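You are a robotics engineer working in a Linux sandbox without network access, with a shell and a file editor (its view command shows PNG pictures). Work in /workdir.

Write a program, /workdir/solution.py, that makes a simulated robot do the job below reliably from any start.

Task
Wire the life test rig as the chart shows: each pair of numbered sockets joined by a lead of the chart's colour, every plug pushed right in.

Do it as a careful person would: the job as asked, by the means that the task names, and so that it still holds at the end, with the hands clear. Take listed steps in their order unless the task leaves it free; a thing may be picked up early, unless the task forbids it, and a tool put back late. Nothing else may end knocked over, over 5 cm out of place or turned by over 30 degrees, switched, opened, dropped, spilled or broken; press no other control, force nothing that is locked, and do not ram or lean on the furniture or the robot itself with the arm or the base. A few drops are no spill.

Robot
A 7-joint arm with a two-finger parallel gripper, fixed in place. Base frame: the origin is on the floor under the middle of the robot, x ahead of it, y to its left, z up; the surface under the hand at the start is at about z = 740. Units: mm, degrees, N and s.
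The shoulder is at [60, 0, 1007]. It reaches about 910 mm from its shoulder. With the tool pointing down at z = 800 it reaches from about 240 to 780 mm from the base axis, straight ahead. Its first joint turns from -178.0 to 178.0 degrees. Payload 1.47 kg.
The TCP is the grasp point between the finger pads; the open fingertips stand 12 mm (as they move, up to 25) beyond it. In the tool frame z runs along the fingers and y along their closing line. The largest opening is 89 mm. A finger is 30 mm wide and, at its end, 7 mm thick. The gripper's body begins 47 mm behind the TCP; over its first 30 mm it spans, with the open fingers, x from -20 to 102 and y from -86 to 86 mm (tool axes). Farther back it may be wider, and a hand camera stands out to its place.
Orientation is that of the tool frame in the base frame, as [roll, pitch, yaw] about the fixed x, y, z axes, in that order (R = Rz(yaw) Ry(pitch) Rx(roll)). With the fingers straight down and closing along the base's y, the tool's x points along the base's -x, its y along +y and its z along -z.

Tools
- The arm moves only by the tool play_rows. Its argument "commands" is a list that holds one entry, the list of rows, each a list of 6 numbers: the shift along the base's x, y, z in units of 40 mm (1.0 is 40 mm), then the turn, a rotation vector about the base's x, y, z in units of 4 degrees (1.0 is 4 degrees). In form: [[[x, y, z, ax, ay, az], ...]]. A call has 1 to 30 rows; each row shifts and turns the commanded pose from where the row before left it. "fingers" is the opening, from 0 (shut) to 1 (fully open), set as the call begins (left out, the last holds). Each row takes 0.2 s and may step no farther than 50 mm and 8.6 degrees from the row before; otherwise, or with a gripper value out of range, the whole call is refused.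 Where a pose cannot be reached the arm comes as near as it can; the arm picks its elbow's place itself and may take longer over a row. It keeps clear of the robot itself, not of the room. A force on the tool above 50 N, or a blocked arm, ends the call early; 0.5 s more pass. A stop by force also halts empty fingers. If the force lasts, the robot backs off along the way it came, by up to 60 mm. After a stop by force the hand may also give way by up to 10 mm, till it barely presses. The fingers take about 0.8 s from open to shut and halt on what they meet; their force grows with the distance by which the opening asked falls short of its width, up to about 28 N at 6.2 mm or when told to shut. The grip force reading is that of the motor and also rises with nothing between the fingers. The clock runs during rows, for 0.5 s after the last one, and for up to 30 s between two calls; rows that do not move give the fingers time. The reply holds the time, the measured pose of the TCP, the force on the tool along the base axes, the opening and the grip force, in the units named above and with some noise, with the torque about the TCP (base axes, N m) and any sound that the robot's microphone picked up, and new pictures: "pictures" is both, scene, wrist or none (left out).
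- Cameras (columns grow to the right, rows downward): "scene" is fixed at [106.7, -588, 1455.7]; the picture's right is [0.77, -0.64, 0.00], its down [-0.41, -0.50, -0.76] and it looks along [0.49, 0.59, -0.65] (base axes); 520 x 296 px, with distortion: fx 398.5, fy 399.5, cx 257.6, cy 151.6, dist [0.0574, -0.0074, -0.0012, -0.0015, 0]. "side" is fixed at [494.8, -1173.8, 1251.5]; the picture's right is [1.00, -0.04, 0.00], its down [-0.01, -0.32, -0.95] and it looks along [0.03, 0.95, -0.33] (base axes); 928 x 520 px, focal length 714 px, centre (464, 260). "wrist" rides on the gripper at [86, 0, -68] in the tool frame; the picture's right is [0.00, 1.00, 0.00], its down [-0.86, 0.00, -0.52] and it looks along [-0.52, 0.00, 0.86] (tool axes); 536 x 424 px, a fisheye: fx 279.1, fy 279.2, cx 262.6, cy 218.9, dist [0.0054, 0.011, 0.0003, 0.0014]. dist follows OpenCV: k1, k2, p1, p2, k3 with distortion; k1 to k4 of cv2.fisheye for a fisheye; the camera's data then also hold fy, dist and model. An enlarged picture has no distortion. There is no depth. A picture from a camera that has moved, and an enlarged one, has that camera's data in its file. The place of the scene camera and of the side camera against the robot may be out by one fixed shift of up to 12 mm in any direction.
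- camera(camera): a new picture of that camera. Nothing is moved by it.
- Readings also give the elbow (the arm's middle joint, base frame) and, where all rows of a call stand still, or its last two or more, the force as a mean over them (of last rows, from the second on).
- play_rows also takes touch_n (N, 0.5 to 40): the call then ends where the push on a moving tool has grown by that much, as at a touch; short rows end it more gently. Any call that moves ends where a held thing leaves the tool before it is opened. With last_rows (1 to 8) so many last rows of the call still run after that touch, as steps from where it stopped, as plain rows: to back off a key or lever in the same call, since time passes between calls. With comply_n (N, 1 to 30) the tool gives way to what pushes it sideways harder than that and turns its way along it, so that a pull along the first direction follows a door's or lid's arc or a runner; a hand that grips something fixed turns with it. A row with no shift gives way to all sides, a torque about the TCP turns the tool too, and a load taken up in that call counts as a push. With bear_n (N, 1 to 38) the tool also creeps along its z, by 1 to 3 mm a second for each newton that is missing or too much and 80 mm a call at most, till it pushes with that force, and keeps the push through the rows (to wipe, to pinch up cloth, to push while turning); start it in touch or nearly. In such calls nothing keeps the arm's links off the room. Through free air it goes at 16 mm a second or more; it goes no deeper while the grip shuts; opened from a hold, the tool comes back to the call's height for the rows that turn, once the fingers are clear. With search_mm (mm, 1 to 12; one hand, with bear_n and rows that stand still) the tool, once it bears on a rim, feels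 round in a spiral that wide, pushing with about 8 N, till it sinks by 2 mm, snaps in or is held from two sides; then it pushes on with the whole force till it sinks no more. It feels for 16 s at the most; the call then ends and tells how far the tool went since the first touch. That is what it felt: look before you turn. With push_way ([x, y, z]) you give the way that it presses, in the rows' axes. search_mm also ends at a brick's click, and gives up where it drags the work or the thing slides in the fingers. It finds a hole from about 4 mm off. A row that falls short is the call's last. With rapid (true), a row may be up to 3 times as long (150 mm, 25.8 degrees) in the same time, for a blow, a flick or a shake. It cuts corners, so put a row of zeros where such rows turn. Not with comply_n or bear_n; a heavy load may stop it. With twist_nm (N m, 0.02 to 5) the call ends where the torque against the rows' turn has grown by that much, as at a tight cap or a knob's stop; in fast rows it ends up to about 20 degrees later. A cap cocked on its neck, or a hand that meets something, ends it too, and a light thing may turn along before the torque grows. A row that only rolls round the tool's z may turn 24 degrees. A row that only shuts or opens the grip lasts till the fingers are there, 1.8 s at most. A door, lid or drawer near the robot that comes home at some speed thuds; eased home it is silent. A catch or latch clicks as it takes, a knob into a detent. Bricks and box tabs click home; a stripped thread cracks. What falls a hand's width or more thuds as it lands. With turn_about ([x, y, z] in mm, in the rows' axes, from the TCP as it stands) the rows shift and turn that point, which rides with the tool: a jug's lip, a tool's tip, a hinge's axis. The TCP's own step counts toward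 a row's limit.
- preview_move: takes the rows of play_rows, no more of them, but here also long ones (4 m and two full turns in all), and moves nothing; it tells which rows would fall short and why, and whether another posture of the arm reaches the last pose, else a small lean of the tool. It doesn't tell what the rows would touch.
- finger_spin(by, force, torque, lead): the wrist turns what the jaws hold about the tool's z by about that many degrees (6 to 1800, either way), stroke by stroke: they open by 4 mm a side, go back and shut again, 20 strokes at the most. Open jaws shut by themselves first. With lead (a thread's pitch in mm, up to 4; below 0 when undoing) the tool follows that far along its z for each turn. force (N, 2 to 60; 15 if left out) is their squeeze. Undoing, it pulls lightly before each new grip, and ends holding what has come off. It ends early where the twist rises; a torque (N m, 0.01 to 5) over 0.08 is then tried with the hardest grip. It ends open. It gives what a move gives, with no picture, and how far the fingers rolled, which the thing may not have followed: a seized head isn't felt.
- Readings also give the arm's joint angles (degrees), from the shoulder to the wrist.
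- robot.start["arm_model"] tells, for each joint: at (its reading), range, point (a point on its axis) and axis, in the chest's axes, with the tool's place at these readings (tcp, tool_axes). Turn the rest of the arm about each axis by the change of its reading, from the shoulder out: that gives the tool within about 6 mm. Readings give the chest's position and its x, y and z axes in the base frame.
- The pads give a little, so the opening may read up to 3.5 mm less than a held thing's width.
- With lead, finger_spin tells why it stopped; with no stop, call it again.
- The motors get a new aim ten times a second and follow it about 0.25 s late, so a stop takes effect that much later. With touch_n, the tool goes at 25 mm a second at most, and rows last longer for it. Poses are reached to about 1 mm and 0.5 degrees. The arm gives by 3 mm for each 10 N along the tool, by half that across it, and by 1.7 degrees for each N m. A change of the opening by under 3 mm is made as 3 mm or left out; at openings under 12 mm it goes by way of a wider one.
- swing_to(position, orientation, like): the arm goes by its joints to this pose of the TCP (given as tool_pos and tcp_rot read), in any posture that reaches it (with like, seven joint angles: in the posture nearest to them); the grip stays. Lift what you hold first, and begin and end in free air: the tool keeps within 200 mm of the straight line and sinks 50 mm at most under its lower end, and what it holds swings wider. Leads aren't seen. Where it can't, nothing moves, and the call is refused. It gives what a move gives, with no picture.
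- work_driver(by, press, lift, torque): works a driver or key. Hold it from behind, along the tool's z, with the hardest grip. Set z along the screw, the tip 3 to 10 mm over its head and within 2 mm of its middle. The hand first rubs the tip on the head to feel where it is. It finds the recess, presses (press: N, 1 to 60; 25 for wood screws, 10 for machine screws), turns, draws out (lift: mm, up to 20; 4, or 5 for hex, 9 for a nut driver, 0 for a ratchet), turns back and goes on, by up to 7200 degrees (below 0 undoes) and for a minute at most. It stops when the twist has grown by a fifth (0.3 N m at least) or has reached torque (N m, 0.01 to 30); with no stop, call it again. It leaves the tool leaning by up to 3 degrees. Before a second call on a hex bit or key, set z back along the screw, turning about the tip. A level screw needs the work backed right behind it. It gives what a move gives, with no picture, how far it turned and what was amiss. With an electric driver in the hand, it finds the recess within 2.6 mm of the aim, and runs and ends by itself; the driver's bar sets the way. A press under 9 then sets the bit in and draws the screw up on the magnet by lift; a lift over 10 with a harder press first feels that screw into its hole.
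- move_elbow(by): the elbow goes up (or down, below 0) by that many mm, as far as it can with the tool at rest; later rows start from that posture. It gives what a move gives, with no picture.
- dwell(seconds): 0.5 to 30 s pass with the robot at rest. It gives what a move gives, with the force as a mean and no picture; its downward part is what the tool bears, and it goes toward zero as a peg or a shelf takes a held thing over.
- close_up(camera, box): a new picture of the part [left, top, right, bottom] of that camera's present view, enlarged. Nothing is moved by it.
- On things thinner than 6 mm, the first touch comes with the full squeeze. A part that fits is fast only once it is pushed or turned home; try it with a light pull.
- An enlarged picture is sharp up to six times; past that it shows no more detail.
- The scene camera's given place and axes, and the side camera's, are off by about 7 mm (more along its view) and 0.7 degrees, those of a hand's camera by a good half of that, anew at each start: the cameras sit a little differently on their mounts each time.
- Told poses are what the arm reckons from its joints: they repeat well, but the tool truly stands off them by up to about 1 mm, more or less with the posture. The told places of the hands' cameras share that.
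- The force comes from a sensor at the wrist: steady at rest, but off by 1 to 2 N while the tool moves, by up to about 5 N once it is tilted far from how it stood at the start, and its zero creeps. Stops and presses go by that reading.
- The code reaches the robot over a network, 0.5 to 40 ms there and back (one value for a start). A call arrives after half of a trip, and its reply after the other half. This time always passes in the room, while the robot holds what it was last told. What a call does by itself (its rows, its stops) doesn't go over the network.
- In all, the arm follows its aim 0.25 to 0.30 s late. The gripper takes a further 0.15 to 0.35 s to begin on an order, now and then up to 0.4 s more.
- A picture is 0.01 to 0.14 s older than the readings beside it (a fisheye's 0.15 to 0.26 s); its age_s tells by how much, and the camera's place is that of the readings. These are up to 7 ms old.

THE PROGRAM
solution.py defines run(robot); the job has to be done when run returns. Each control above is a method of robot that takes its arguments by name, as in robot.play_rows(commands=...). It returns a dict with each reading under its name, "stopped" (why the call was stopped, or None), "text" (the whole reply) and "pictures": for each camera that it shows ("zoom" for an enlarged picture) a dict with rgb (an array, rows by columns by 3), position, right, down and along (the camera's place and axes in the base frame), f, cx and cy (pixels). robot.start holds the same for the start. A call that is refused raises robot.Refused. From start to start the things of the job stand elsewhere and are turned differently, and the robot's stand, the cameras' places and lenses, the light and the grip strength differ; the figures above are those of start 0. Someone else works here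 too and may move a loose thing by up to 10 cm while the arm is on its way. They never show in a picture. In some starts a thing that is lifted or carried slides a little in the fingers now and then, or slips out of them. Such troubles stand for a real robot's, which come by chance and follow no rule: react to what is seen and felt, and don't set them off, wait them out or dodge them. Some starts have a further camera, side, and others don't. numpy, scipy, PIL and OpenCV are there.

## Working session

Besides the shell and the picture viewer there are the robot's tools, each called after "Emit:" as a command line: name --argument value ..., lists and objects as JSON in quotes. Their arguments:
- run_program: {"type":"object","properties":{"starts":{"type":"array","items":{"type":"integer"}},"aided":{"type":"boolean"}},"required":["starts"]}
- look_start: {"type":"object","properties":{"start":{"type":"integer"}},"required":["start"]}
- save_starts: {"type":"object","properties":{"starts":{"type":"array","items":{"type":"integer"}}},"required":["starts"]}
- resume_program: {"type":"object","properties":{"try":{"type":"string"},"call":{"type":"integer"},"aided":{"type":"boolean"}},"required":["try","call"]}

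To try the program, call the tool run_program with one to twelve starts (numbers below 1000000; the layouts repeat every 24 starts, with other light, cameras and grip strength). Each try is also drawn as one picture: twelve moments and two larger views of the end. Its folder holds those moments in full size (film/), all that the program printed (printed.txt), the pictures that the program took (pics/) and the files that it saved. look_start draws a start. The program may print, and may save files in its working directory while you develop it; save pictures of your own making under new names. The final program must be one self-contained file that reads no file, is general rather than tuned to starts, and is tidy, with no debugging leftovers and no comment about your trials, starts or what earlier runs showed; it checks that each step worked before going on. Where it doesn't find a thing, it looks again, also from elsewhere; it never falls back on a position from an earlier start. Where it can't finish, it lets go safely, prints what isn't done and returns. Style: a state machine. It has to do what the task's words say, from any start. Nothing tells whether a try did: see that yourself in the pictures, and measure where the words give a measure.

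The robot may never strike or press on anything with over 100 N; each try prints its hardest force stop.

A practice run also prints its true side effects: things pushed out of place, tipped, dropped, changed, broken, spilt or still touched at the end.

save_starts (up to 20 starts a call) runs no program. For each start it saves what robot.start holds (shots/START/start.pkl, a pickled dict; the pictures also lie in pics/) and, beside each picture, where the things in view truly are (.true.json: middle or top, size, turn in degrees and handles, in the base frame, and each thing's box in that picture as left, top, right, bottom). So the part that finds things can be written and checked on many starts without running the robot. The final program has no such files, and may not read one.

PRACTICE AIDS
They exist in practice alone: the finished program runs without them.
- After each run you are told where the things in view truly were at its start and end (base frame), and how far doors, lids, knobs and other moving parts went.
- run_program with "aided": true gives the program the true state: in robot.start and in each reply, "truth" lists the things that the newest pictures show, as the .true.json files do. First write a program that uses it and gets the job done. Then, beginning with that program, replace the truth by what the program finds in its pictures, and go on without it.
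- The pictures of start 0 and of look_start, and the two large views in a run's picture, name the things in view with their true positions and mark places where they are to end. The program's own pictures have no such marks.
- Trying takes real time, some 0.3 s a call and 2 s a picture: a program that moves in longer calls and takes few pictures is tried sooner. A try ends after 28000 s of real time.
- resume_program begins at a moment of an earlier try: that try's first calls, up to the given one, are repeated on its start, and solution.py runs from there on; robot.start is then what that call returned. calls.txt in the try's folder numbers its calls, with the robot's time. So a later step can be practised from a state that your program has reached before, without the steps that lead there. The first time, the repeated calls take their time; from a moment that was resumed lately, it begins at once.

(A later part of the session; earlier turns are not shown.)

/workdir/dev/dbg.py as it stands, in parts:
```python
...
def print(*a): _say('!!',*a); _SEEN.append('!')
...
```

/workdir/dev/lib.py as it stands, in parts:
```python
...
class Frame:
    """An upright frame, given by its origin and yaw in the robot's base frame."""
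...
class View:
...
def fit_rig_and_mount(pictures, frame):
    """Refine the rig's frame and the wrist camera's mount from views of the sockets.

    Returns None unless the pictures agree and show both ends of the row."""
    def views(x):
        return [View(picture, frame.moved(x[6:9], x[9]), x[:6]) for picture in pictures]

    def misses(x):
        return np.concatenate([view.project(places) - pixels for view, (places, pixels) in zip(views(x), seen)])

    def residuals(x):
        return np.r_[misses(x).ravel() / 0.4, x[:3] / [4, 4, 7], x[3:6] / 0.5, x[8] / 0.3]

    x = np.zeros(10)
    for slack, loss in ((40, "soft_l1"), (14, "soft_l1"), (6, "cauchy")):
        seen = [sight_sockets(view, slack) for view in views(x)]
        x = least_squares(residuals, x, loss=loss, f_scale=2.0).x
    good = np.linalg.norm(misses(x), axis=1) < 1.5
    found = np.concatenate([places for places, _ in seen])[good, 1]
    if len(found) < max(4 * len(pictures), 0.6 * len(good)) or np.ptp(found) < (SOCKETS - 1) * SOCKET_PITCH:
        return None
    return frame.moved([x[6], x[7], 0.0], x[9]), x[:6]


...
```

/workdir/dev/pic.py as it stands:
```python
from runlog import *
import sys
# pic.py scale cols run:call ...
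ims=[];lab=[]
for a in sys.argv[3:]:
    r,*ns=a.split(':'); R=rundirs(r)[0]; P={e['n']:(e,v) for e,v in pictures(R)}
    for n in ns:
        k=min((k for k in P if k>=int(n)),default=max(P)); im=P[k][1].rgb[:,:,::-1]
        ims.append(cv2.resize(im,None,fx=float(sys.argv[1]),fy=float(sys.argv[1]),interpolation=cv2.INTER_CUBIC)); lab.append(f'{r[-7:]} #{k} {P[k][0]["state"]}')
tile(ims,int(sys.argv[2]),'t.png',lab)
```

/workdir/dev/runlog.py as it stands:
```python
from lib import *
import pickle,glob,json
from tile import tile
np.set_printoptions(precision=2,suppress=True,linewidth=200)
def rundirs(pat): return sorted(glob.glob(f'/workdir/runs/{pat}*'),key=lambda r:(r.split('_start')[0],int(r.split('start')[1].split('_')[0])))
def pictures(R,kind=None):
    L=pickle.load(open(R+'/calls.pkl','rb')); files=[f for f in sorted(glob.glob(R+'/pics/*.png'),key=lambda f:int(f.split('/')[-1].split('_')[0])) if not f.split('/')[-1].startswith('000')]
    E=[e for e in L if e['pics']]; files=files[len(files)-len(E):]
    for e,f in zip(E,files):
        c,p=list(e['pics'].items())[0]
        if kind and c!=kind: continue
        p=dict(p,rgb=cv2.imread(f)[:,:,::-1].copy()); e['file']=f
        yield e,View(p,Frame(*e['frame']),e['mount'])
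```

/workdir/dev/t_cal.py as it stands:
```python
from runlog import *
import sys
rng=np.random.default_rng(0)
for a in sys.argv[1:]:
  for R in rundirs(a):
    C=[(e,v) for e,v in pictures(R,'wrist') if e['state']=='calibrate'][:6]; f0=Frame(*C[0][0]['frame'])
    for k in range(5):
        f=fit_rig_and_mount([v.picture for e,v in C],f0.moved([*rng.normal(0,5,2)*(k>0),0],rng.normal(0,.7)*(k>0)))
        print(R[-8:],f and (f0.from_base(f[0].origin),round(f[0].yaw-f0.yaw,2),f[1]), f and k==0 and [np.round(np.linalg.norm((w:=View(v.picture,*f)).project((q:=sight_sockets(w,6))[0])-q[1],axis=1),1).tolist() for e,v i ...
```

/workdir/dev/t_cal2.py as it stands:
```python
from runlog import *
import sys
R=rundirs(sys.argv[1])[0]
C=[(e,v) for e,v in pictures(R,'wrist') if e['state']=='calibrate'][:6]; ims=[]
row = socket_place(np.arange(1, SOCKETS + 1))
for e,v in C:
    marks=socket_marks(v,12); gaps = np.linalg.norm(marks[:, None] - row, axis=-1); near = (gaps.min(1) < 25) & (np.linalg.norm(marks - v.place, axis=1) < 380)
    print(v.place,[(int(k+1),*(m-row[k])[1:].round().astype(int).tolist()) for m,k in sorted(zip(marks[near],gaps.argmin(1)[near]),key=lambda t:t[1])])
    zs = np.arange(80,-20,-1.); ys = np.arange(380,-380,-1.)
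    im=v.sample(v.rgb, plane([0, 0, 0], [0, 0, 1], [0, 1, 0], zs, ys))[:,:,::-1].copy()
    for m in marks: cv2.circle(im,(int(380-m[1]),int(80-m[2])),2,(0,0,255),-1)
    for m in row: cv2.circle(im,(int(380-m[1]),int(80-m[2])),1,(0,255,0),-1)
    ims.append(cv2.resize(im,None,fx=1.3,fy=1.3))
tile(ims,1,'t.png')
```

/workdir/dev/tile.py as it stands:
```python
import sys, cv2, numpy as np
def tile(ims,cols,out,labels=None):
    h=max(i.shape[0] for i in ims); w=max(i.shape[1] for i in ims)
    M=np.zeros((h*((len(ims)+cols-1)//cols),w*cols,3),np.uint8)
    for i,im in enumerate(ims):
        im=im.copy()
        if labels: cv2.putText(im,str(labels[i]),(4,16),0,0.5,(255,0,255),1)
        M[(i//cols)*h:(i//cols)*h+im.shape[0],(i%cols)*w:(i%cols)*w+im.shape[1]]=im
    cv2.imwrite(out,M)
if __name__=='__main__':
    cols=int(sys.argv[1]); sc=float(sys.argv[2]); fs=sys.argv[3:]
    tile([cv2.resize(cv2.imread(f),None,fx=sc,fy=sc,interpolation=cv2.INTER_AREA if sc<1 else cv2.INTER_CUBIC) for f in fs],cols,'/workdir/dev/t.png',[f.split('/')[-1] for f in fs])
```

Emit:
run_program --starts '[5,6,7,8,9,11,12,13,14,15,16,17]'

```text
start 5: the program ran to its end; ended at 913 s after 494 calls; force stops 0; side effects: none; picture: runs/023_start5/film.png
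truly, at the start (base frame, mm): red test lead middle [633.0, 430.0, 743.0]; red plug middle [570.0, 350.0, 746.0], turned 154.0 degrees; red plug middle [611.0, 330.0, 746.0], turned 154.0 degrees; red test lead middle [721.0, -130.0, 743.0]; red plug middle [681.0, -44.0, 746.0], turned 22.0 degrees; red plug middle [723.0, -27.0, 746.0], turned 22.0 degrees; red test lead middle [652.0, -352.0, 743.0]; red plug middle [616.0, -257.0, 746.0], turned 8.0 degrees; red plug middle [661.0, -251.0, 746.0], turned 8.0 degrees; yellow test lead middle [704.0, 405.0, 743.0]; yellow plug middle [662.0, 312.0, 746.0], turned 169.0 degrees; yellow plug middle [707.0, 303.0, 746.0], turned 169.0 degrees; yellow test lead middle [588.0, -155.0, 743.0]; yellow plug middle [580.0, -53.0, 746.0], turned -8.0 degrees; yellow plug middle [625.0, -60.0, 746.0], turned -8.0 degrees; yellow test lead middle [796.0, -272.0, 743.0]
truly, at the end (base frame, mm): red test lead middle [399.0, -11.0, 752.0]; red plug middle [449.0, 48.0, 762.0], turned -87.0 degrees; red plug middle [455.0, -78.0, 762.0], turned -87.0 degrees; red test lead middle [377.0, 181.0, 748.0]; red plug middle [446.0, 90.0, 762.0], turned -86.0 degrees; red plug middle [437.0, 258.0, 762.0], turned -87.0 degrees; red test lead middle [369.0, -189.0, 749.0]; red plug middle [459.0, -120.0, 762.0], turned -87.0 degrees; red plug middle [466.0, -246.0, 762.0], turned -87.0 degrees; yellow test lead middle [369.0, -251.0, 749.0]; yellow plug middle [468.0, -288.0, 762.0], turned -87.0 degrees; yellow plug middle [464.0, -204.0, 762.0], turned -87.0 degrees; yellow test lead middle [364.0, -106.0, 749.0]; yellow plug middle [453.0, -36.0, 762.0], turned -87.0 degrees; yellow plug middle [460.0, -162.0, 762.0], turned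 -87.0 degrees; yellow test lead middle [412.0, 73.0, 748.0]
home 16 {} real 1394 s

start 6: the program ran to its end; ended at 862 s after 477 calls; force stops 0; side effects: none; picture: runs/023_start6/film.png
truly, at the start (base frame, mm): red test lead middle [594.0, 416.0, 743.0]; red plug middle [572.0, 317.0, 746.0], turned -180.0 degrees; red plug middle [618.0, 317.0, 746.0], turned -180.0 degrees; red test lead middle [700.0, -136.0, 743.0]; red plug middle [671.0, -40.0, 746.0], turned 5.0 degrees; red plug middle [717.0, -36.0, 746.0], turned 5.0 degrees; red test lead middle [558.0, -240.0, 743.0]; red plug middle [563.0, -139.0, 746.0], turned -16.0 degrees; red plug middle [607.0, -151.0, 746.0], turned -16.0 degrees; yellow test lead middle [663.0, 432.0, 743.0]; yellow plug middle [678.0, 331.0, 746.0], turned -159.0 degrees; yellow plug middle [721.0, 347.0, 746.0], turned -159.0 degrees; yellow test lead middle [587.0, -77.0, 743.0]; yellow plug middle [583.0, 25.0, 746.0], turned -11.0 degrees; yellow plug middle [629.0, 16.0, 746.0], turned -11.0 degrees; yellow test lead middle [708.0, -302.0, 743.0]
truly, at the end (base frame, mm): red test lead middle [392.0, 58.0, 751.0]; red plug middle [446.0, 114.0, 762.0], turned -90.0 degrees; red plug middle [445.0, -12.0, 762.0], turned -91.0 degrees; red test lead middle [359.0, 239.0, 749.0]; red plug middle [449.0, 324.0, 762.0], turned -90.0 degrees; red plug middle [447.0, 156.0, 762.0], turned -91.0 degrees; red test lead middle [349.0, -117.0, 750.0]; red plug middle [444.0, -54.0, 762.0], turned -91.0 degrees; red plug middle [442.0, -180.0, 762.0], turned -91.0 degrees; yellow test lead middle [346.0, -180.0, 749.0]; yellow plug middle [443.0, -222.0, 762.0], turned -91.0 degrees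; yellow plug middle [443.0, -138.0, 762.0], turned -91.0 degrees; yellow test lead middle [351.0, -34.0, 749.0]; yellow plug middle [446.0, 30.0, 762.0], turned -91.0 degrees; yellow plug middle [444.0, -96.0, 762.0], turned -91.0 degrees; yellow test lead middle [352.0, 136.0, 748.0]
home 16 {} real 1368 s

start 7: the program ran to its end; ended at 1140 s after 613 calls; force stops 0; side effects: none; picture: runs/023_start7/film.png
truly, at the start (base frame, mm): red test lead middle [606.0, 364.0, 743.0]; red plug middle [585.0, 267.0, 746.0], turned 174.0 degrees; red plug middle [631.0, 263.0, 746.0], turned 175.0 degrees; red test lead middle [601.0, -190.0, 743.0]; red plug middle [564.0, -92.0, 746.0], turned -1.0 degrees; red plug middle [610.0, -93.0, 746.0], turned -1.0 degrees; red test lead middle [578.0, -350.0, 743.0]; red plug middle [588.0, -249.0, 746.0], turned -19.0 degrees; red plug middle [632.0, -263.0, 746.0], turned -18.0 degrees; yellow test lead middle [550.0, 445.0, 743.0]; yellow plug middle [560.0, 343.0, 746.0], turned -161.0 degrees; yellow plug middle [604.0, 358.0, 747.0], turned -161.0 degrees; yellow test lead middle [610.0, -112.0, 743.0]; yellow plug middle [589.0, -13.0, 746.0], turned -1.0 degrees; yellow plug middle [635.0, -13.0, 746.0], turned -1.0 degrees; yellow test lead middle [747.0, -316.0, 743.0]
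truly, at the end (base frame, mm): red test lead middle [366.0, 160.0, 751.0]; red plug middle [441.0, 246.0, 762.0], turned -89.0 degrees; red plug middle [443.0, 78.0, 762.0], turned -89.0 degrees; red test lead middle [354.0, -202.0, 750.0]; red plug middle [447.0, -132.0, 762.0], turned -89.0 degrees; red plug middle [449.0, -258.0, 762.0], turned -89.0 degrees; red test lead middle [351.0, -29.0, 750.0]; red plug middle [444.0, 36.0, 762.0], turned -89.0 degrees; red plug middle [445.0, -90.0, 762.0], turned -89.0 degrees; yellow test lead middle [350.0, 54.0, 749.0]; yellow plug middle [445.0, -6.0, 762.0], turned -89.0 degrees; yellow plug middle [443.0, 120.0, 762.0], turned -89.0 degrees; yellow test lead middle [352.0, -114.0, 749.0]; yellow plug middle [445.0, -48.0, 762.0], turned -89.0 degrees; yellow plug middle [448.0, -174.0, 762.0], turned -89.0 degrees; yellow test lead middle [352.0, -259.0, 749.0]
home 16 {'find_cable': 6, 'put_down': 1, 'recover': 6} real 1651 s

start 8: the program ran to its end; ended at 871 s after 477 calls; force stops 0; side effects: none; picture: runs/023_start8/film.png
truly, at the start (base frame, mm): red test lead middle [729.0, 359.0, 743.0]; red plug middle [653.0, 295.0, 746.0], turned 145.0 degrees; red plug middle [687.0, 263.0, 746.0], turned 146.0 degrees; red test lead middle [670.0, -196.0, 743.0]; red plug middle [698.0, -97.0, 746.0], turned -29.0 degrees; red plug middle [738.0, -120.0, 746.0], turned -29.0 degrees; red test lead middle [590.0, -357.0, 743.0]; red plug middle [592.0, -255.0, 746.0], turned -14.0 degrees; red plug middle [636.0, -266.0, 746.0], turned -14.0 degrees; yellow test lead middle [762.0, 365.0, 744.0]; yellow plug middle [731.0, 268.0, 747.0], turned 176.0 degrees; yellow plug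 middle [777.0, 264.0, 746.0], turned 176.0 degrees; yellow test lead middle [605.0, -201.0, 744.0]; yellow plug middle [593.0, -105.0, 746.0], turned -2.0 degrees; yellow plug middle [639.0, -107.0, 746.0], turned -2.0 degrees; yellow test lead middle [812.0, -323.0, 743.0]
truly, at the end (base frame, mm): red test lead middle [422.0, 195.0, 748.0]; red plug middle [503.0, 266.0, 762.0], turned -95.0 degrees; red plug middle [490.0, 98.0, 762.0], turned -94.0 degrees; red test lead middle [387.0, 0.0, 749.0]; red plug middle [486.0, 57.0, 762.0], turned -94.0 degrees; red plug middle [477.0, -69.0, 762.0], turned -94.0 degrees; red test lead middle [375.0, -168.0, 750.0]; red plug middle [474.0, -111.0, 762.0], turned -94.0 degrees; red plug middle [463.0, -236.0, 762.0], turned -94.0 degrees; yellow test lead middle [367.0, -231.0, 748.0]; yellow plug middle [461.0, -278.0, 762.0], turned -94.0 degrees; yellow plug middle [467.0, -195.0, 762.0], turned -94.0 degrees; yellow test lead middle [383.0, -80.0, 749.0]; yellow plug middle [480.0, -27.0, 762.0], turned -94.0 degrees; yellow plug middle [471.0, -153.0, 762.0], turned -95.0 degrees; yellow test lead middle [414.0, 108.0, 757.0]
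home 16 {} real 1374 s

start 9: the program ran to its end; ended at 883 s after 495 calls; force stops 0; side effects: none; picture: runs/023_start9/film.png
truly, at the start (base frame, mm): red test lead middle [624.0, 382.0, 743.0]; red plug middle [612.0, 281.0, 746.0], turned -174.0 degrees; red plug middle [658.0, 286.0, 746.0], turned -174.0 degrees; red test lead middle [714.0, -181.0, 743.0]; red plug middle [690.0, -81.0, 746.0], turned 0.0 degrees; red plug middle [736.0, -81.0, 746.0], turned 0.0 degrees; red test lead middle [568.0, -351.0, 743.0]; red plug middle [586.0, -251.0, 746.0], turned -24.0 degrees; red plug middle [628.0, -269.0, 746.0], turned -24.0 degrees; yellow test lead middle [697.0, 341.0, 743.0]; yellow plug middle [720.0, 241.0, 746.0], turned -154.0 degrees; yellow plug middle [761.0, 261.0, 746.0], turned -154.0 degrees; yellow test lead middle [591.0, -179.0, 743.0]; yellow plug middle [575.0, -78.0, 746.0], turned -4.0 degrees; yellow plug middle [621.0, -82.0, 746.0], turned -4.0 degrees; yellow test lead middle [743.0, -405.0, 743.0]
truly, at the end (base frame, mm): red test lead middle [415.0, 162.0, 751.0]; red plug middle [490.0, 231.0, 762.0], turned -95.0 degrees; red plug middle [474.0, 64.0, 762.0], turned -95.0 degrees; red test lead middle [370.0, -33.0, 749.0]; red plug middle [469.0, 22.0, 762.0], turned -95.0 degrees; red plug middle [459.0, -103.0, 762.0], turned -95.0 degrees; red test lead middle [355.0, -199.0, 750.0]; red plug middle [455.0, -145.0, 762.0], turned -95.0 degrees; red plug middle [443.0, -270.0, 762.0], turned -95.0 degrees; yellow test lead middle [346.0, -262.0, 749.0]; yellow plug middle [439.0, -312.0, 762.0], turned -95.0 degrees; yellow plug middle [447.0, -229.0, 762.0], turned -95.0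 degrees; yellow test lead middle [363.0, -117.0, 750.0]; yellow plug middle [462.0, -61.0, 762.0], turned -95.0 degrees; yellow plug middle [451.0, -187.0, 762.0], turned -96.0 degrees; yellow test lead middle [378.0, 50.0, 749.0]
home 16 {} real 1391 s

start 11: the program ran to its end; ended at 888 s after 483 calls; force stops 0; side effects: none; picture: runs/023_start11/film.png
truly, at the start (base frame, mm): red test lead middle [704.0, -135.0, 743.0]; red plug middle [645.0, -221.0, 746.0], turned 165.0 degrees; red plug middle [690.0, -233.0, 746.0], turned 165.0 degrees; red test lead middle [407.0, -602.0, 743.0]; red plug middle [462.0, -515.0, 746.0], turned -45.0 degrees; red plug middle [494.0, -548.0, 746.0], turned -45.0 degrees; red test lead middle [200.0, -667.0, 743.0]; red plug middle [254.0, -580.0, 746.0], turned -44.0 degrees; red plug middle [286.0, -612.0, 746.0], turned -44.0 degrees; yellow test lead middle [804.0, -199.0, 743.0]; yellow plug middle [733.0, -273.0, 746.0], turned 149.0 degrees; yellow plug middle [773.0, -296.0, 746.0], turned 149.0 degrees; yellow test lead middle [304.0, -560.0, 743.0]; yellow plug middle [367.0, -487.0, 746.0], turned -73.0 degrees; yellow plug middle [380.0, -531.0, 746.0], turned -73.0 degrees; yellow test lead middle [290.0, -749.0, 743.0]
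truly, at the end (base frame, mm): red test lead middle [433.0, -149.0, 751.0]; red plug middle [534.0, -155.0, 762.0], turned -138.0 degrees; red plug middle [408.0, -267.0, 762.0], turned -138.0 degrees; red test lead middle [267.0, -267.0, 749.0]; red plug middle [377.0, -295.0, 762.0], turned -138.0 degrees; red plug middle [283.0, -379.0, 762.0], turned -138.0 degrees; red test lead middle [142.0, -380.0, 750.0]; red plug middle [252.0, -408.0, 762.0], turned -138.0 degrees; red plug middle [158.0, -492.0, 762.0], turned -138.0 degrees; yellow test lead middle [94.0, -420.0, 749.0]; yellow plug middle [128.0, -520.0, 762.0], turned -138.0 degrees; yellow plug middle [190.0, -464.0, 762.0], turned -138.0 degrees; yellow test lead middle [196.0, -343.0, 749.0]; yellow plug middle [314.0, -351.0, 762.0], turned -138.0 degrees; yellow plug middle [221.0, -436.0, 762.0], turned -138.0 degrees; yellow test lead middle [329.0, -212.0, 749.0]
home 16 {'push_home': 1} real 1357 s

start 12: the program ran to its end; ended at 903 s after 491 calls; force stops 0; side effects: none; picture: runs/023_start12/film.png
truly, at the start (base frame, mm): red test lead middle [618.0, 439.0, 744.0]; red plug middle [562.0, 354.0, 746.0], turned 159.0 degrees; red plug middle [605.0, 338.0, 746.0], turned 160.0 degrees; red test lead middle [705.0, -126.0, 744.0]; red plug middle [692.0, -20.0, 746.0], turned -2.0 degrees; red plug middle [738.0, -35.0, 746.0], turned -2.0 degrees; red test lead middle [628.0, -253.0, 743.0]; red plug middle [595.0, -157.0, 746.0], turned 6.0 degrees; red plug middle [641.0, -152.0, 746.0], turned 6.0 degrees; yellow test lead middle [647.0, 462.0, 743.0]; yellow plug middle [644.0, 359.0, 747.0], turned -169.0 degrees; yellow plug middle [689.0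, 368.0, 746.0], turned -169.0 degrees; yellow test lead middle [678.0, -136.0, 744.0]; yellow plug middle [613.0, -61.0, 746.0], turned 26.0 degrees; yellow plug middle [650.0, -36.0, 747.0], turned 27.0 degrees; yellow test lead middle [747.0, -298.0, 743.0]
truly, at the end (base frame, mm): red test lead middle [380.0, 212.0, 750.0]; red plug middle [439.0, 293.0, 762.0], turned -85.0 degrees; red plug middle [453.0, 125.0, 762.0], turned -85.0 degrees; red test lead middle [367.0, 15.0, 751.0]; red plug middle [457.0, 83.0, 762.0], turned 158.0 degrees; red plug middle [467.0, -42.0, 762.0], turned -94.0 degrees; red test lead middle [384.0, -154.0, 748.0]; red plug middle [471.0, -84.0, 762.0], turned -85.0 degrees; red plug middle [482.0, -210.0, 762.0], turned -85.0 degrees; yellow test lead middle [362.0, 91.0, 750.0]; yellow plug middle [461.0, 41.0, 762.0], turned -85.0 degrees; yellow plug middle [450.0, 167.0, 762.0], turned -85.0 degrees; yellow test lead middle [376.0, -73.0, 750.0]; yellow plug middle [463.0, 0.0, 762.0], turned -85.0 degrees; yellow plug middle [475.0, -126.0, 762.0], turned -85.0 degrees; yellow test lead middle [446.0, -192.0, 748.0]
home 16 {'recover': 1} real 1372 s

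start 13: the program ran to its end; ended at 893 s after 474 calls; force stops 0; side effects: none; picture: runs/023_start13/film.png
truly, at the start (base frame, mm): red test lead middle [597.0, 453.0, 743.0]; red plug middle [648.0, 364.0, 746.0], turned -164.0 degrees; red test lead middle [722.0, -78.0, 743.0]; red plug middle [714.0, 25.0, 746.0], turned -11.0 degrees; red plug middle [759.0, 16.0, 746.0], turned -11.0 degrees; red test lead middle [653.0, -281.0, 743.0]; red plug middle [629.0, -182.0, 746.0], turned 1.0 degrees; red plug middle [675.0, -182.0, 746.0], turned 1.0 degrees; yellow test lead middle [741.0, 417.0, 743.0]; yellow plug middle [698.0, 323.0, 746.0], turned 169.0 degrees; yellow plug middle [744.0, 314.0, 746.0], turned 169.0 degrees; yellow test lead middle [650.0, -134.0, 743.0]; yellow plug middle [645.0, -44.0, 746.0], turned -2.0 degrees; yellow plug middle [691.0, -46.0, 746.0], turned -2.0 degrees; yellow test lead middle [738.0, -315.0, 743.0]; yellow plug middle [725.0, -214.0, 746.0], turned -6.0 degrees
truly, at the end (base frame, mm): red test lead middle [413.0, 209.0, 748.0]; red plug middle [491.0, 286.0, 762.0], turned -91.0 degrees; red plug middle [487.0, 118.0, 762.0], turned -91.0 degrees; red test lead middle [392.0, 11.0, 749.0]; red plug middle [486.0, 76.0, 762.0], turned -91.0 degrees; red plug middle [485.0, -50.0, 762.0], turned -91.0 degrees; red test lead middle [390.0, -155.0, 750.0]; red plug middle [485.0, -92.0, 762.0], turned -91.0 degrees; red plug middle [482.0, -218.0, 762.0], turned -91.0 degrees; yellow test lead middle [386.0, -217.0, 748.0]; yellow plug middle [481.0, -260.0, 762.0], turned -91.0 degrees; yellow plug middle [483.0, -176.0, 762.0], turned -91.0 degrees; yellow test lead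 middle [393.0, -66.0, 750.0]; yellow plug middle [485.0, -8.0, 762.0], turned -91.0 degrees; yellow plug middle [483.0, -134.0, 762.0], turned -91.0 degrees; yellow test lead middle [438.0, 103.0, 752.0]
home 16 {} real 1394 s

start 14: the program ran to its end; ended at 906 s after 501 calls; force stops 0; side effects: none; picture: runs/023_start14/film.png
truly, at the start (base frame, mm): red test lead middle [108.0, 750.0, 744.0]; red plug middle [186.0, 683.0, 747.0], turned -118.0 degrees; red plug middle [206.0, 724.0, 746.0], turned -120.0 degrees; red test lead middle [611.0, 435.0, 743.0]; red plug middle [517.0, 477.0, 746.0], turned 53.0 degrees; red plug middle [545.0, 514.0, 746.0], turned 53.0 degrees; red test lead middle [705.0, 250.0, 743.0]; red plug middle [604.0, 263.0, 746.0], turned 70.0 degrees; red plug middle [620.0, 306.0, 746.0], turned 70.0 degrees; yellow test lead middle [162.0, 705.0, 743.0]; yellow plug middle [218.0, 619.0, 746.0], turned -133.0 degrees; yellow plug middle [250.0, 652.0, 746.0], turned -134.0 degrees; yellow test lead middle [517.0, 390.0, 743.0]; yellow plug middle [421.0, 424.0, 746.0], turned 58.0 degrees; yellow plug middle [445.0, 463.0, 746.0], turned 58.0 degrees; yellow test lead middle [769.0, 301.0, 743.0]
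truly, at the end (base frame, mm): red test lead middle [141.0, 430.0, 748.0]; red plug middle [139.0, 539.0, 762.0], turned -45.0 degrees; red plug middle [259.0, 422.0, 762.0], turned -44.0 degrees; red test lead middle [268.0, 281.0, 748.0]; red plug middle [289.0, 392.0, 762.0], turned -44.0 degrees; red plug middle [378.0, 304.0, 762.0], turned -45.0 degrees; red test lead middle [389.0, 163.0, 749.0]; red plug middle [408.0, 274.0, 762.0], turned -44.0 degrees; red plug middle [499.0, 187.0, 762.0], turned -45.0 degrees; yellow test lead middle [205.0, 365.0, 755.0]; yellow plug middle [229.0, 451.0, 762.0], turned -44.0 degrees; yellow plug middle [318.0, 362.0, 762.0], turned -44.0 degrees; yellow test lead middle [431.0, 118.0, 748.0]; yellow plug middle [469.0, 216.0, 762.0], turned -44.0 degrees; yellow plug middle [529.0, 157.0, 762.0], turned -44.0 degrees; yellow test lead middle [349.0, 258.0, 750.0]
home 16 {} real 1418 s

start 15: the program ran to its end; ended at 862 s after 468 calls; force stops 0; side effects: none; picture: runs/023_start15/film.png
truly, at the start (base frame, mm): red test lead middle [642.0, 330.0, 743.0]; red plug middle [613.0, 233.0, 746.0], turned 176.0 degrees; red plug middle [659.0, 230.0, 746.0], turned 176.0 degrees; red test lead middle [777.0, -69.0, 743.0]; red plug middle [744.0, 29.0, 746.0], turned 7.0 degrees; red plug middle [791.0, 32.0, 746.0], turned 4.0 degrees; red test lead middle [655.0, -296.0, 743.0]; red plug middle [661.0, -195.0, 746.0], turned -16.0 degrees; red plug middle [705.0, -207.0, 746.0], turned -16.0 degrees; yellow test lead middle [698.0, 473.0, 743.0]; yellow plug middle [699.0, 370.0, 746.0], turned -166.0 degrees; yellow plug middle [744.0, 382.0, 746.0], turned -166.0 degrees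; yellow test lead middle [744.0, -91.0, 744.0]; yellow plug middle [674.0, -27.0, 746.0], turned 30.0 degrees; yellow plug middle [705.0, 10.0, 746.0], turned 28.0 degrees; yellow test lead middle [706.0, -169.0, 743.0]
truly, at the end (base frame, mm): red test lead middle [430.0, 210.0, 750.0]; red plug middle [492.0, 291.0, 762.0], turned -85.0 degrees; red plug middle [506.0, 124.0, 762.0], turned -85.0 degrees; red test lead middle [421.0, 11.0, 750.0]; red plug middle [510.0, 82.0, 762.0], turned -85.0 degrees; red plug middle [520.0, -44.0, 762.0], turned -85.0 degrees; red test lead middle [437.0, -156.0, 750.0]; red plug middle [525.0, -86.0, 762.0], turned -85.0 degrees; red plug middle [536.0, -211.0, 762.0], turned -85.0 degrees; yellow test lead middle [415.0, 90.0, 749.0]; yellow plug middle [514.0, 40.0, 762.0], turned -85.0 degrees; yellow plug middle [503.0, 165.0, 762.0], turned -85.0 degrees; yellow test lead middle [439.0, -219.0, 748.0]; yellow plug middle [531.0, -169.0, 762.0], turned -85.0 degrees; yellow plug middle [539.0, -253.0, 762.0], turned -85.0 degrees; yellow test lead middle [434.0, -88.0, 750.0]
home 16 {} real 1374 s

start 16: the program ran to its end; ended at 880 s after 478 calls; force stops 0; side effects: none; picture: runs/023_start16/film.png
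truly, at the start (base frame, mm): red test lead middle [743.0, -261.0, 744.0]; red plug middle [644.0, -288.0, 746.0], turned 118.0 degrees; red plug middle [666.0, -328.0, 747.0], turned 118.0 degrees; red test lead middle [412.0, -600.0, 743.0]; red plug middle [493.0, -539.0, 746.0], turned -66.0 degrees; red plug middle [512.0, -581.0, 746.0], turned -66.0 degrees; red test lead middle [230.0, -727.0, 744.0]; red plug middle [241.0, -640.0, 746.0], turned -30.0 degrees; red plug middle [298.0, -635.0, 747.0], turned -32.0 degrees; yellow test lead middle [758.0, -299.0, 743.0]; yellow plug middle [685.0, -372.0, 746.0], turned 148.0 degrees; yellow plug middle [725.0, -395.0, 746.0], turned 148.0 degrees; yellow test lead middle [352.0, -522.0, 743.0]; yellow plug middle [433.0, -460.0, 746.0], turned -65.0 degrees; yellow plug middle [452.0, -502.0, 746.0], turned -65.0 degrees; yellow test lead middle [253.0, -734.0, 743.0]
truly, at the end (base frame, mm): red test lead middle [443.0, -192.0, 749.0]; red plug middle [551.0, -200.0, 762.0], turned -140.0 degrees; red plug middle [421.0, -307.0, 762.0], turned -140.0 degrees; red test lead middle [281.0, -301.0, 749.0]; red plug middle [388.0, -333.0, 762.0], turned -140.0 degrees; red plug middle [292.0, -414.0, 762.0], turned -140.0 degrees; red test lead middle [151.0, -409.0, 749.0]; red plug middle [259.0, -441.0, 762.0], turned -141.0 degrees; red plug middle [162.0, -521.0, 762.0], turned -141.0 degrees; yellow test lead middle [343.0, -249.0, 750.0]; yellow plug middle [356.0, -360.0, 762.0], turned -141.0 degrees; yellow plug middle [454.0, -281.0, 762.0], turned -140.0 degrees; yellow test lead middle [101.0, -446.0, 749.0]; yellow plug middle [194.0, -494.0, 762.0], turned -141.0 degrees; yellow plug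 middle [130.0, -548.0, 762.0], turned -140.0 degrees; yellow test lead middle [251.0, -385.0, 751.0]
home 16 {} real 1340 s

start 17: the program ran to its end; ended at 937 s after 519 calls; force stops 0; side effects: none; picture: runs/023_start17/film.png
truly, at the start (base frame, mm): red test lead middle [748.0, -139.0, 743.0]; red plug middle [665.0, -199.0, 746.0], turned 139.0 degrees; red plug middle [700.0, -229.0, 746.0], turned 139.0 degrees; red test lead middle [374.0, -611.0, 743.0]; red plug middle [454.0, -547.0, 746.0], turned -65.0 degrees; red plug middle [474.0, -589.0, 746.0], turned -65.0 degrees; red test lead middle [209.0, -634.0, 743.0]; red plug middle [275.0, -556.0, 746.0], turned -53.0 degrees; red plug middle [303.0, -593.0, 746.0], turned -53.0 degrees; yellow test lead middle [811.0, -239.0, 743.0]; yellow plug middle [714.0, -270.0, 746.0], turned 121.0 degrees; yellow plug middle [737.0, -310.0, 746.0], turned 121.0 degrees; yellow test lead middle [335.0, -555.0, 744.0]; yellow plug middle [395.0, -481.0, 746.0], turned -66.0 degrees; yellow plug middle [414.0, -523.0, 746.0], turned -66.0 degrees; yellow test lead middle [273.0, -749.0, 743.0]
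truly, at the end (base frame, mm): red test lead middle [433.0, -143.0, 748.0]; red plug middle [542.0, -146.0, 762.0], turned -137.0 degrees; red plug middle [420.0, -261.0, 762.0], turned -136.0 degrees; red test lead middle [278.0, -265.0, 749.0]; red plug middle [389.0, -290.0, 762.0], turned -136.0 degrees; red plug middle [297.0, -376.0, 762.0], turned -137.0 degrees; red test lead middle [157.0, -380.0, 750.0]; red plug middle [267.0, -405.0, 762.0], turned -137.0 degrees; red plug middle [176.0, -492.0, 762.0], turned -137.0 degrees; yellow test lead middle [109.0, -422.0, 748.0]; yellow plug middle [145.0, -521.0, 762.0], turned -137.0 degrees; yellow plug middle [206.0, -463.0, 762.0], turned -137.0 degrees; yellow test lead middle [212.0, -338.0, 749.0]; yellow plug middle [328.0, -348.0, 762.0], turned -136.0 degrees; yellow plug middle [236.0, -433.0, 762.0], turned -137.0 degrees; yellow test lead middle [377.0, -237.0, 752.0]
home 16 {'push_home': 2} real 1475 s
```

```bash
cd /workdir/runs; grep -v "| snap\|it sank" 023_start7/trace.txt | grep -B3 -A6 "find_cable\|!!" | cut -c1-150 | head -70; echo; grep -B4 -A6 "!! [a-z]" 023_start12/trace.txt | cut -c1-150; grep -B6 -A8 "!! [a-z]" 021_start3/trace.txt | cut -c1-150; grep -h "grip seen" 02[13]*/trace.txt
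```

```text
#411-411 t=771 withdraw 
#412-418 t=782 survey gaps 2:0.5 3:0.5 5:0.5 6:0.0 7:0.5 8:0.5 9:0.5 10:1.0 11:1.5 12:0.5 13:0.5 14:2.0 15:0.5 16:0.5
#419-425 t=793 choose_link 
#426-425 t=793 find_cable ('blue', 1, 4) CABLE [167.9 179.3] h=-94 d=3.6 clut=0 top=False roll=0.0
#426-428 t=800 look_closely 
!! look_closely: the blue lead can't be taken where it was seen
#429-430 t=803 recover 
#431-437 t=815 survey gaps 2:0.5 3:0.5 5:0.5 6:0.0 7:0.5 8:0.5 9:0.0 10:0.5 11:0.5 12:0.5 13:0.0 14:0.5 15:0.5 16:0.0
#438-443 t=824 choose_link 
#444-443 t=824 find_cable ('blue', 1, 4) CABLE [196.5 129.2] h=-142 d=1.5 clut=66 top=False roll=0.0
#444-446 t=832 look_closely 
!! look_closely: the blue lead can't be taken where it was seen
#447-448 t=835 recover 
#449-455 t=848 survey gaps 2:1.5 3:1.5 5:1.5 6:1.0 7:1.5 8:1.0 9:0.5 10:1.0 11:1.5 12:1.0 13:0.5 14:1.0 15:1.0 16:1.0
#456-461 t=858 choose_link 
#462-461 t=858 find_cable ('blue', 1, 4) CABLE [198.5 173.2] h=-126 d=4.2 clut=0 top=False roll=0.0
#462-464 t=866 look_closely 
!! look_closely: the blue lead can't be taken where it was seen
#465-466 t=869 recover 
#467-473 t=882 survey gaps 2:0.5 3:0.5 5:0.5 6:0.0 7:0.5 8:0.5 9:0.0 10:0.5 11:1.0 12:0.5 13:0.0 14:0.5 15:0.5 16:0.0
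#474-479 t=891 choose_link 
#480-479 t=891 find_cable ('blue', 1, 4) CABLE [202.6 118. ] h=-154 d=1.5 clut=6 top=False roll=0.0
#480-482 t=900 look_closely 
!! look_closely: the blue lead can't be taken where it was seen
#483-484 t=903 recover 
#485-491 t=916 survey gaps 2:1.0 3:1.0 5:1.5 6:0.5 7:1.0 8:1.0 9:0.5 10:1.0 11:1.5 12:0.5 13:0.5 14:1.5 15:0.5 16:0.5
#492-498 t=926 choose_link 
#499-498 t=926 find_cable ('blue', 1, 4) CABLE [176.8 183.9] h=-99 d=3.9 clut=0 top=False roll=0.0
#499-501 t=933 look_closely 
!! look_closely: the blue lead can't be taken where it was seen
#502-503 t=936 recover 
#504-510 t=948 survey gaps 2:0.5 3:0.5 5:0.0 6:0.0 7:0.5 8:0.5 9:0.0 10:0.5 11:1.0 12:0.5 13:0.0 14:0.5 15:0.5 16:0.0
#511-516 t=956 choose_link 
#517-516 t=956 find_cable ('blue', 1, 4) CABLE [198.3 151.6] h=-149 d=2.0 clut=0 top=False roll=0.0
#517-519 t=965 look_closely ('blue', 1, 4) CABLE [207.3 146.4] h=-138 d=1.9 clut=146 top=False roll=0.0
#520-522 t=970 grasp w=2.3 z=27.2 J [ 23 -10 148]
#523-526 t=986 carry_lead 
#527-529 t=993 put_down 
#530-536 t=1006 survey gaps 2:1.0 3:1.0 5:1.0 6:0.5 7:1.0 8:1.0 9:1.0 10:1.5 11:1.5 12:1.0 13:0.5 14:1.5 15:1.0 16:1.0
#537-542 t=1015 choose_link ('blue', 1, 4) plug [-94.6 212.7] h=-120 d=1.3 clut=0 top=True roll=0.0
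#543-545 t=1022 look_closely 
!! look_closely: the blue lead can't be taken where it was seen
#546-547 t=1025 recover 
#548-554 t=1038 survey gaps 2:0.5 3:0.5 5:0.5 6:0.0 7:0.5 8:0.5 9:0.0 10:0.5 11:0.5 12:0.5 13:0.0 14:0.5 15:0.5 16:0.0
#555-560 t=1047 choose_link ('blue', 1, 4) plug [-117.7  273.5] h=-126 d=0.9 clut=42 top=True roll=0.0
#561-564 t=1055 look_closely ('blue', 1, 4) plug [-117.5  273.6] h=-126 d=1.4 clut=32 top=False roll=0.0
#565-567 t=1060 grasp w=12.7 z=29.5 J [ 29  17 176]
#568-571 t=1074 carry_lead 
--
#605-611 t=1136 survey gaps 1:0.0 2:0.5 3:0.5 4:-3.0 5:0.5 6:0.0 7:0.5 8:0.5 9:0.5 10:0.5 11:1.0 12:0.5 13:0.0 14:0.5 15:0.5 16:0.0
#612-611 t=1136 choose_link 
#612-613 t=1140 park 
!! All leads are wired as the chart shows.

#1-4 t=3 find_rig 
#5-16 t=24 calibrate 
!! calibrate: the views of the sockets don't agree
#17-18 t=27 recover 
#19-24 t=35 find_rig 
#25-36 t=56 calibrate 
#37-39 t=64 touch_table [465.4  64.  739.9] 5.05 [ 5.6  1.2 -1.7  0.1  0.7  0.2]
#40-44 t=74 read_chart 
#45-50 t=81 survey 
#329-335 t=649 insert 9 at [-1.9 -0.5  0.1 -0.1  0.5 -0.2] Fmax -8 J [ 31 -31 -10]
#336-336 t=650 withdraw 
#337-339 t=655 find_second_plug ('yellow', 6, 9) plug [-113.7  217.5] h=75 d=1.1 clut=54 top=True roll=0.0
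#340-342 t=660 look_closely ('yellow', 6, 9) plug [-113.2  216.3] h=74 d=1.3 clut=124 top=False roll=0.0
   #345 in row 4: the held thing left the tool; the commanded pose is  | None  [-0.2, 0.5, -0.6]
#343-345 t=667 grasp w=13.1 z=30.2 J [ 56 -18 -40]
!! grasp: stopped in row 4: the held thing left the tool; the commanded pose is now the measured one
#346-345 t=667 recover 
#346-348 t=673 put_down 
#349-355 t=685 survey gaps 3:1.0 7:1.0 8:1.0 9:1.0 10:0.5 11:1.0 12:1.0 13:0.5 14:1.0 15:1.0 16:1.0
#356-355 t=685 choose_link 
#356-359 t=690 find_second_plug ('yellow', 6, 9) plug [-97.6 174.5] h=70 d=1.0 clut=0 top=True roll=0.0
#360-362 t=696 look_closely ('yellow', 6, 9) plug [-97.7 173. ] h=70 d=1.4 clut=0 top=False roll=0.0
#363-365 t=701 grasp w=12.7 z=26.0 J [  3  28 -40]
#366-367 t=705 bring_plug 
   grip seen [10.2  0.  20. ] exp [ 6.  0. 20.]
```

```bash
cd /workdir/dev && python3 pic.py 1 3 023_start7:419:423:426:444:543:605; python3 t_cal.py 023_start12 | cut -c1-500
```

```text
_start12 None None
_start12 None None
_start12 None None
_start12 None None
_start12 None None
```

View /workdir/dev/t.png

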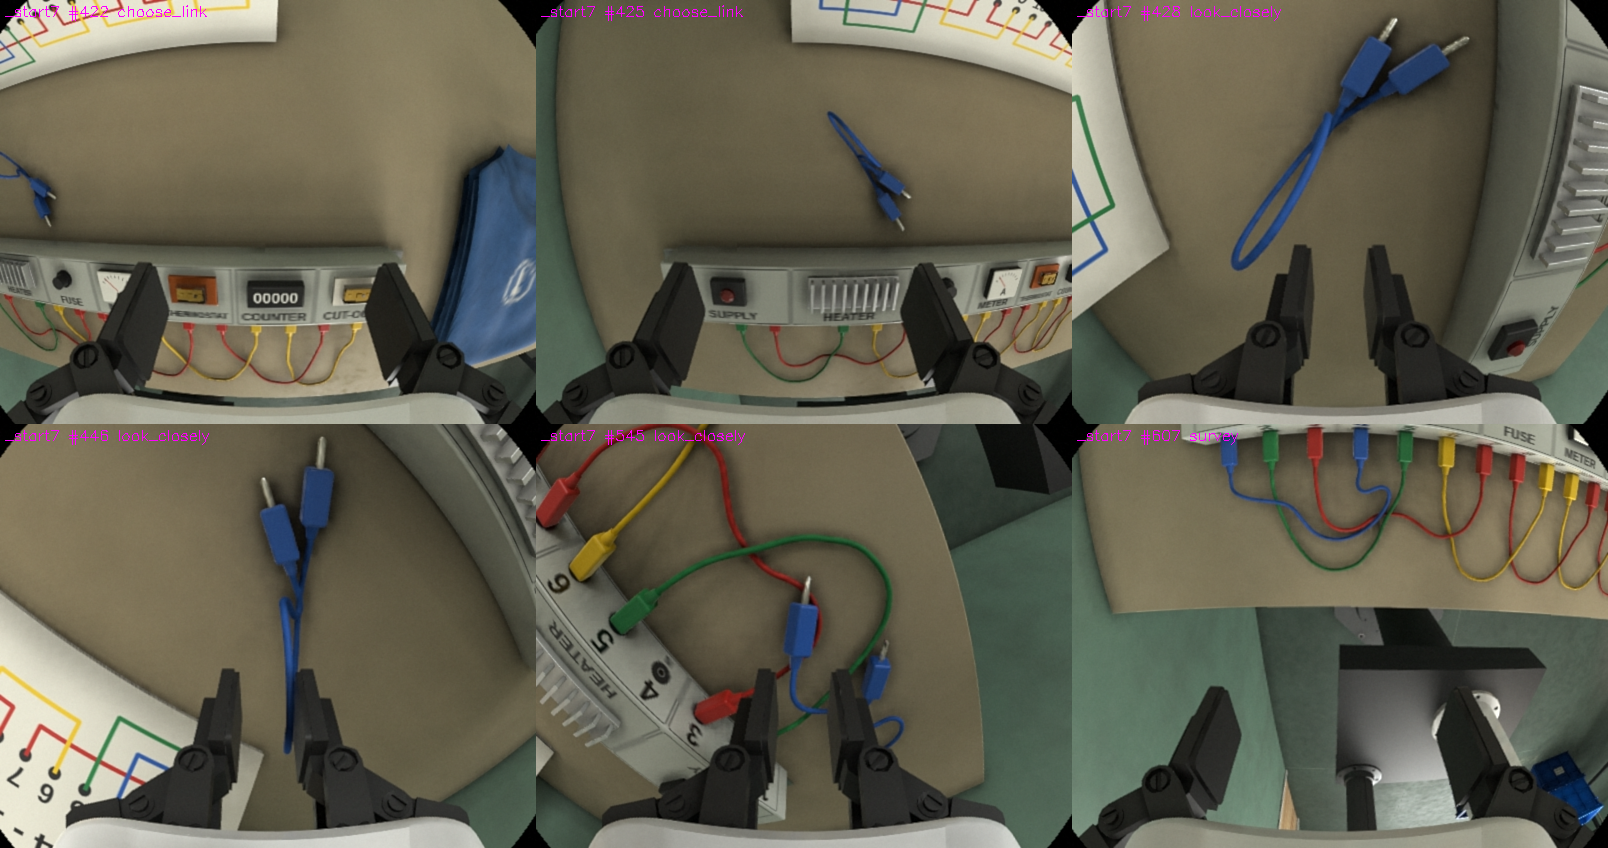

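```bash
cd /workdir/dev && cat > t_cal3.py <<'E'
import lib,inspect,sys
from runlog import *
src=inspect.getsource(lib.fit_rig_and_mount).replace("    if len(found) <","    print(len(found),len(good),sorted(Counter((8.5-found/42).round().astype(int).tolist()).items())[::15],np.ptp(found),[len(p) for p,_ in seen],np.percentile(np.linalg.norm(misses(x),axis=1),[50,90]),x)\n    if len(found) <")
exec(src)
for R in rundirs(sys.argv[1]):
    C=[(e,v) for e,v in pictures(R,'wrist') if e['state']=='calibrate']
    for k in range(0,len(C),6):
        print(R[-7:],end=' '); fit_rig_and_mount([v.picture for e,v in C[k:k+6]],Frame(*C[k][0]['frame']))
E
python3 t_cal3.py 023; python3 t_cal2.py 023_start12 >/dev/null
```

```text
_start5 41 43 [(1, 2), (16, 2)] 630.0 [10, 6, 6, 6, 5, 10] [0.36 0.73] [ -2.07  -3.48 -12.64  -0.03   0.12  -0.29 -10.43  -2.34  -0.01  -0.23]
_start6 40 42 [(1, 2), (16, 2)] 630.0 [9, 6, 5, 6, 6, 10] [0.14 0.29] [-0.42  1.65 -2.58 -0.11 -0.17 -0.18 -0.38  3.03 -0.01 -0.21]
_start7 39 45 [(1, 2), (16, 2)] 630.0 [10, 6, 6, 7, 7, 9] [0.35 2.43] [-1.2   3.11  0.56  0.38  0.31  0.23  5.26 -4.13 -0.01  0.15]
_start8 41 43 [(1, 2), (16, 3)] 630.0 [10, 7, 6, 6, 5, 9] [0.25 0.72] [ 1.84  2.6   0.76  0.16 -0.3  -0.1   4.18  4.88 -0.01 -0.08]
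_start9 39 44 [(1, 2), (16, 2)] 630.0 [9, 6, 7, 6, 6, 10] [0.21 1.68] [ 1.12 -0.66 -1.19  0.45 -0.03 -0.02  1.56  2.31 -0.   -0.  ]
start11 39 40 [(1, 2), (16, 2)] 630.0 [9, 5, 6, 5, 6, 9] [0.28 0.48] [ 2.13 -0.52 -0.14  0.07  0.36  0.49 -0.34 -2.3   0.01  0.52]
start12 39 41 [(2, 3)] 588.0 [8, 5, 6, 6, 6, 10] [0.29 0.96] [ 5.54  0.94 -1.66  0.16  0.65  0.21  0.3   1.48 -0.01 -0.08]
start12 39 46 [(1, 2), (16, 2)] 630.0 [9, 6, 6, 6, 8, 11] [0.28 2.04] [ 5.64  1.18 -1.72  0.09  0.72  0.18  0.03 -1.43 -0.01  0.23]
start13 41 43 [(1, 2), (16, 2)] 630.0 [10, 6, 6, 6, 5, 10] [0.23 0.54] [-0.77 -3.57 -5.44  0.31 -0.05 -0.09 -3.98  0.61  0.01 -0.1 ]
start14 38 41 [(1, 2), (16, 2)] 630.0 [9, 6, 6, 6, 5, 9] [0.34 0.83] [ 0.56  2.57 -2.08  0.1   0.06  0.12  1.49 -0.65 -0.01  0.1 ]
start15 40 43 [(1, 2), (16, 2)] 630.0 [9, 7, 6, 6, 5, 10] [0.35 1.15] [ 1.33 -3.45  0.31  0.17  0.43 -0.45 -3.9  -2.58  0.01 -0.46]
start16 34 42 [(1, 2), (16, 2)] 630.0 [9, 5, 6, 6, 6, 10] [0.45 1.64] [ 1.26 -2.01 -1.96  0.12  0.23 -0.31 -1.77  0.65  0.   -0.4 ]
start17 39 43 [(1, 2), (16, 2)] 630.0 [9, 7, 6, 6, 6, 9] [0.23 0.84] [ 2.93  2.    5.67  0.24 -0.48 -0.64  6.36  9.99 -0.   -0.69]
```

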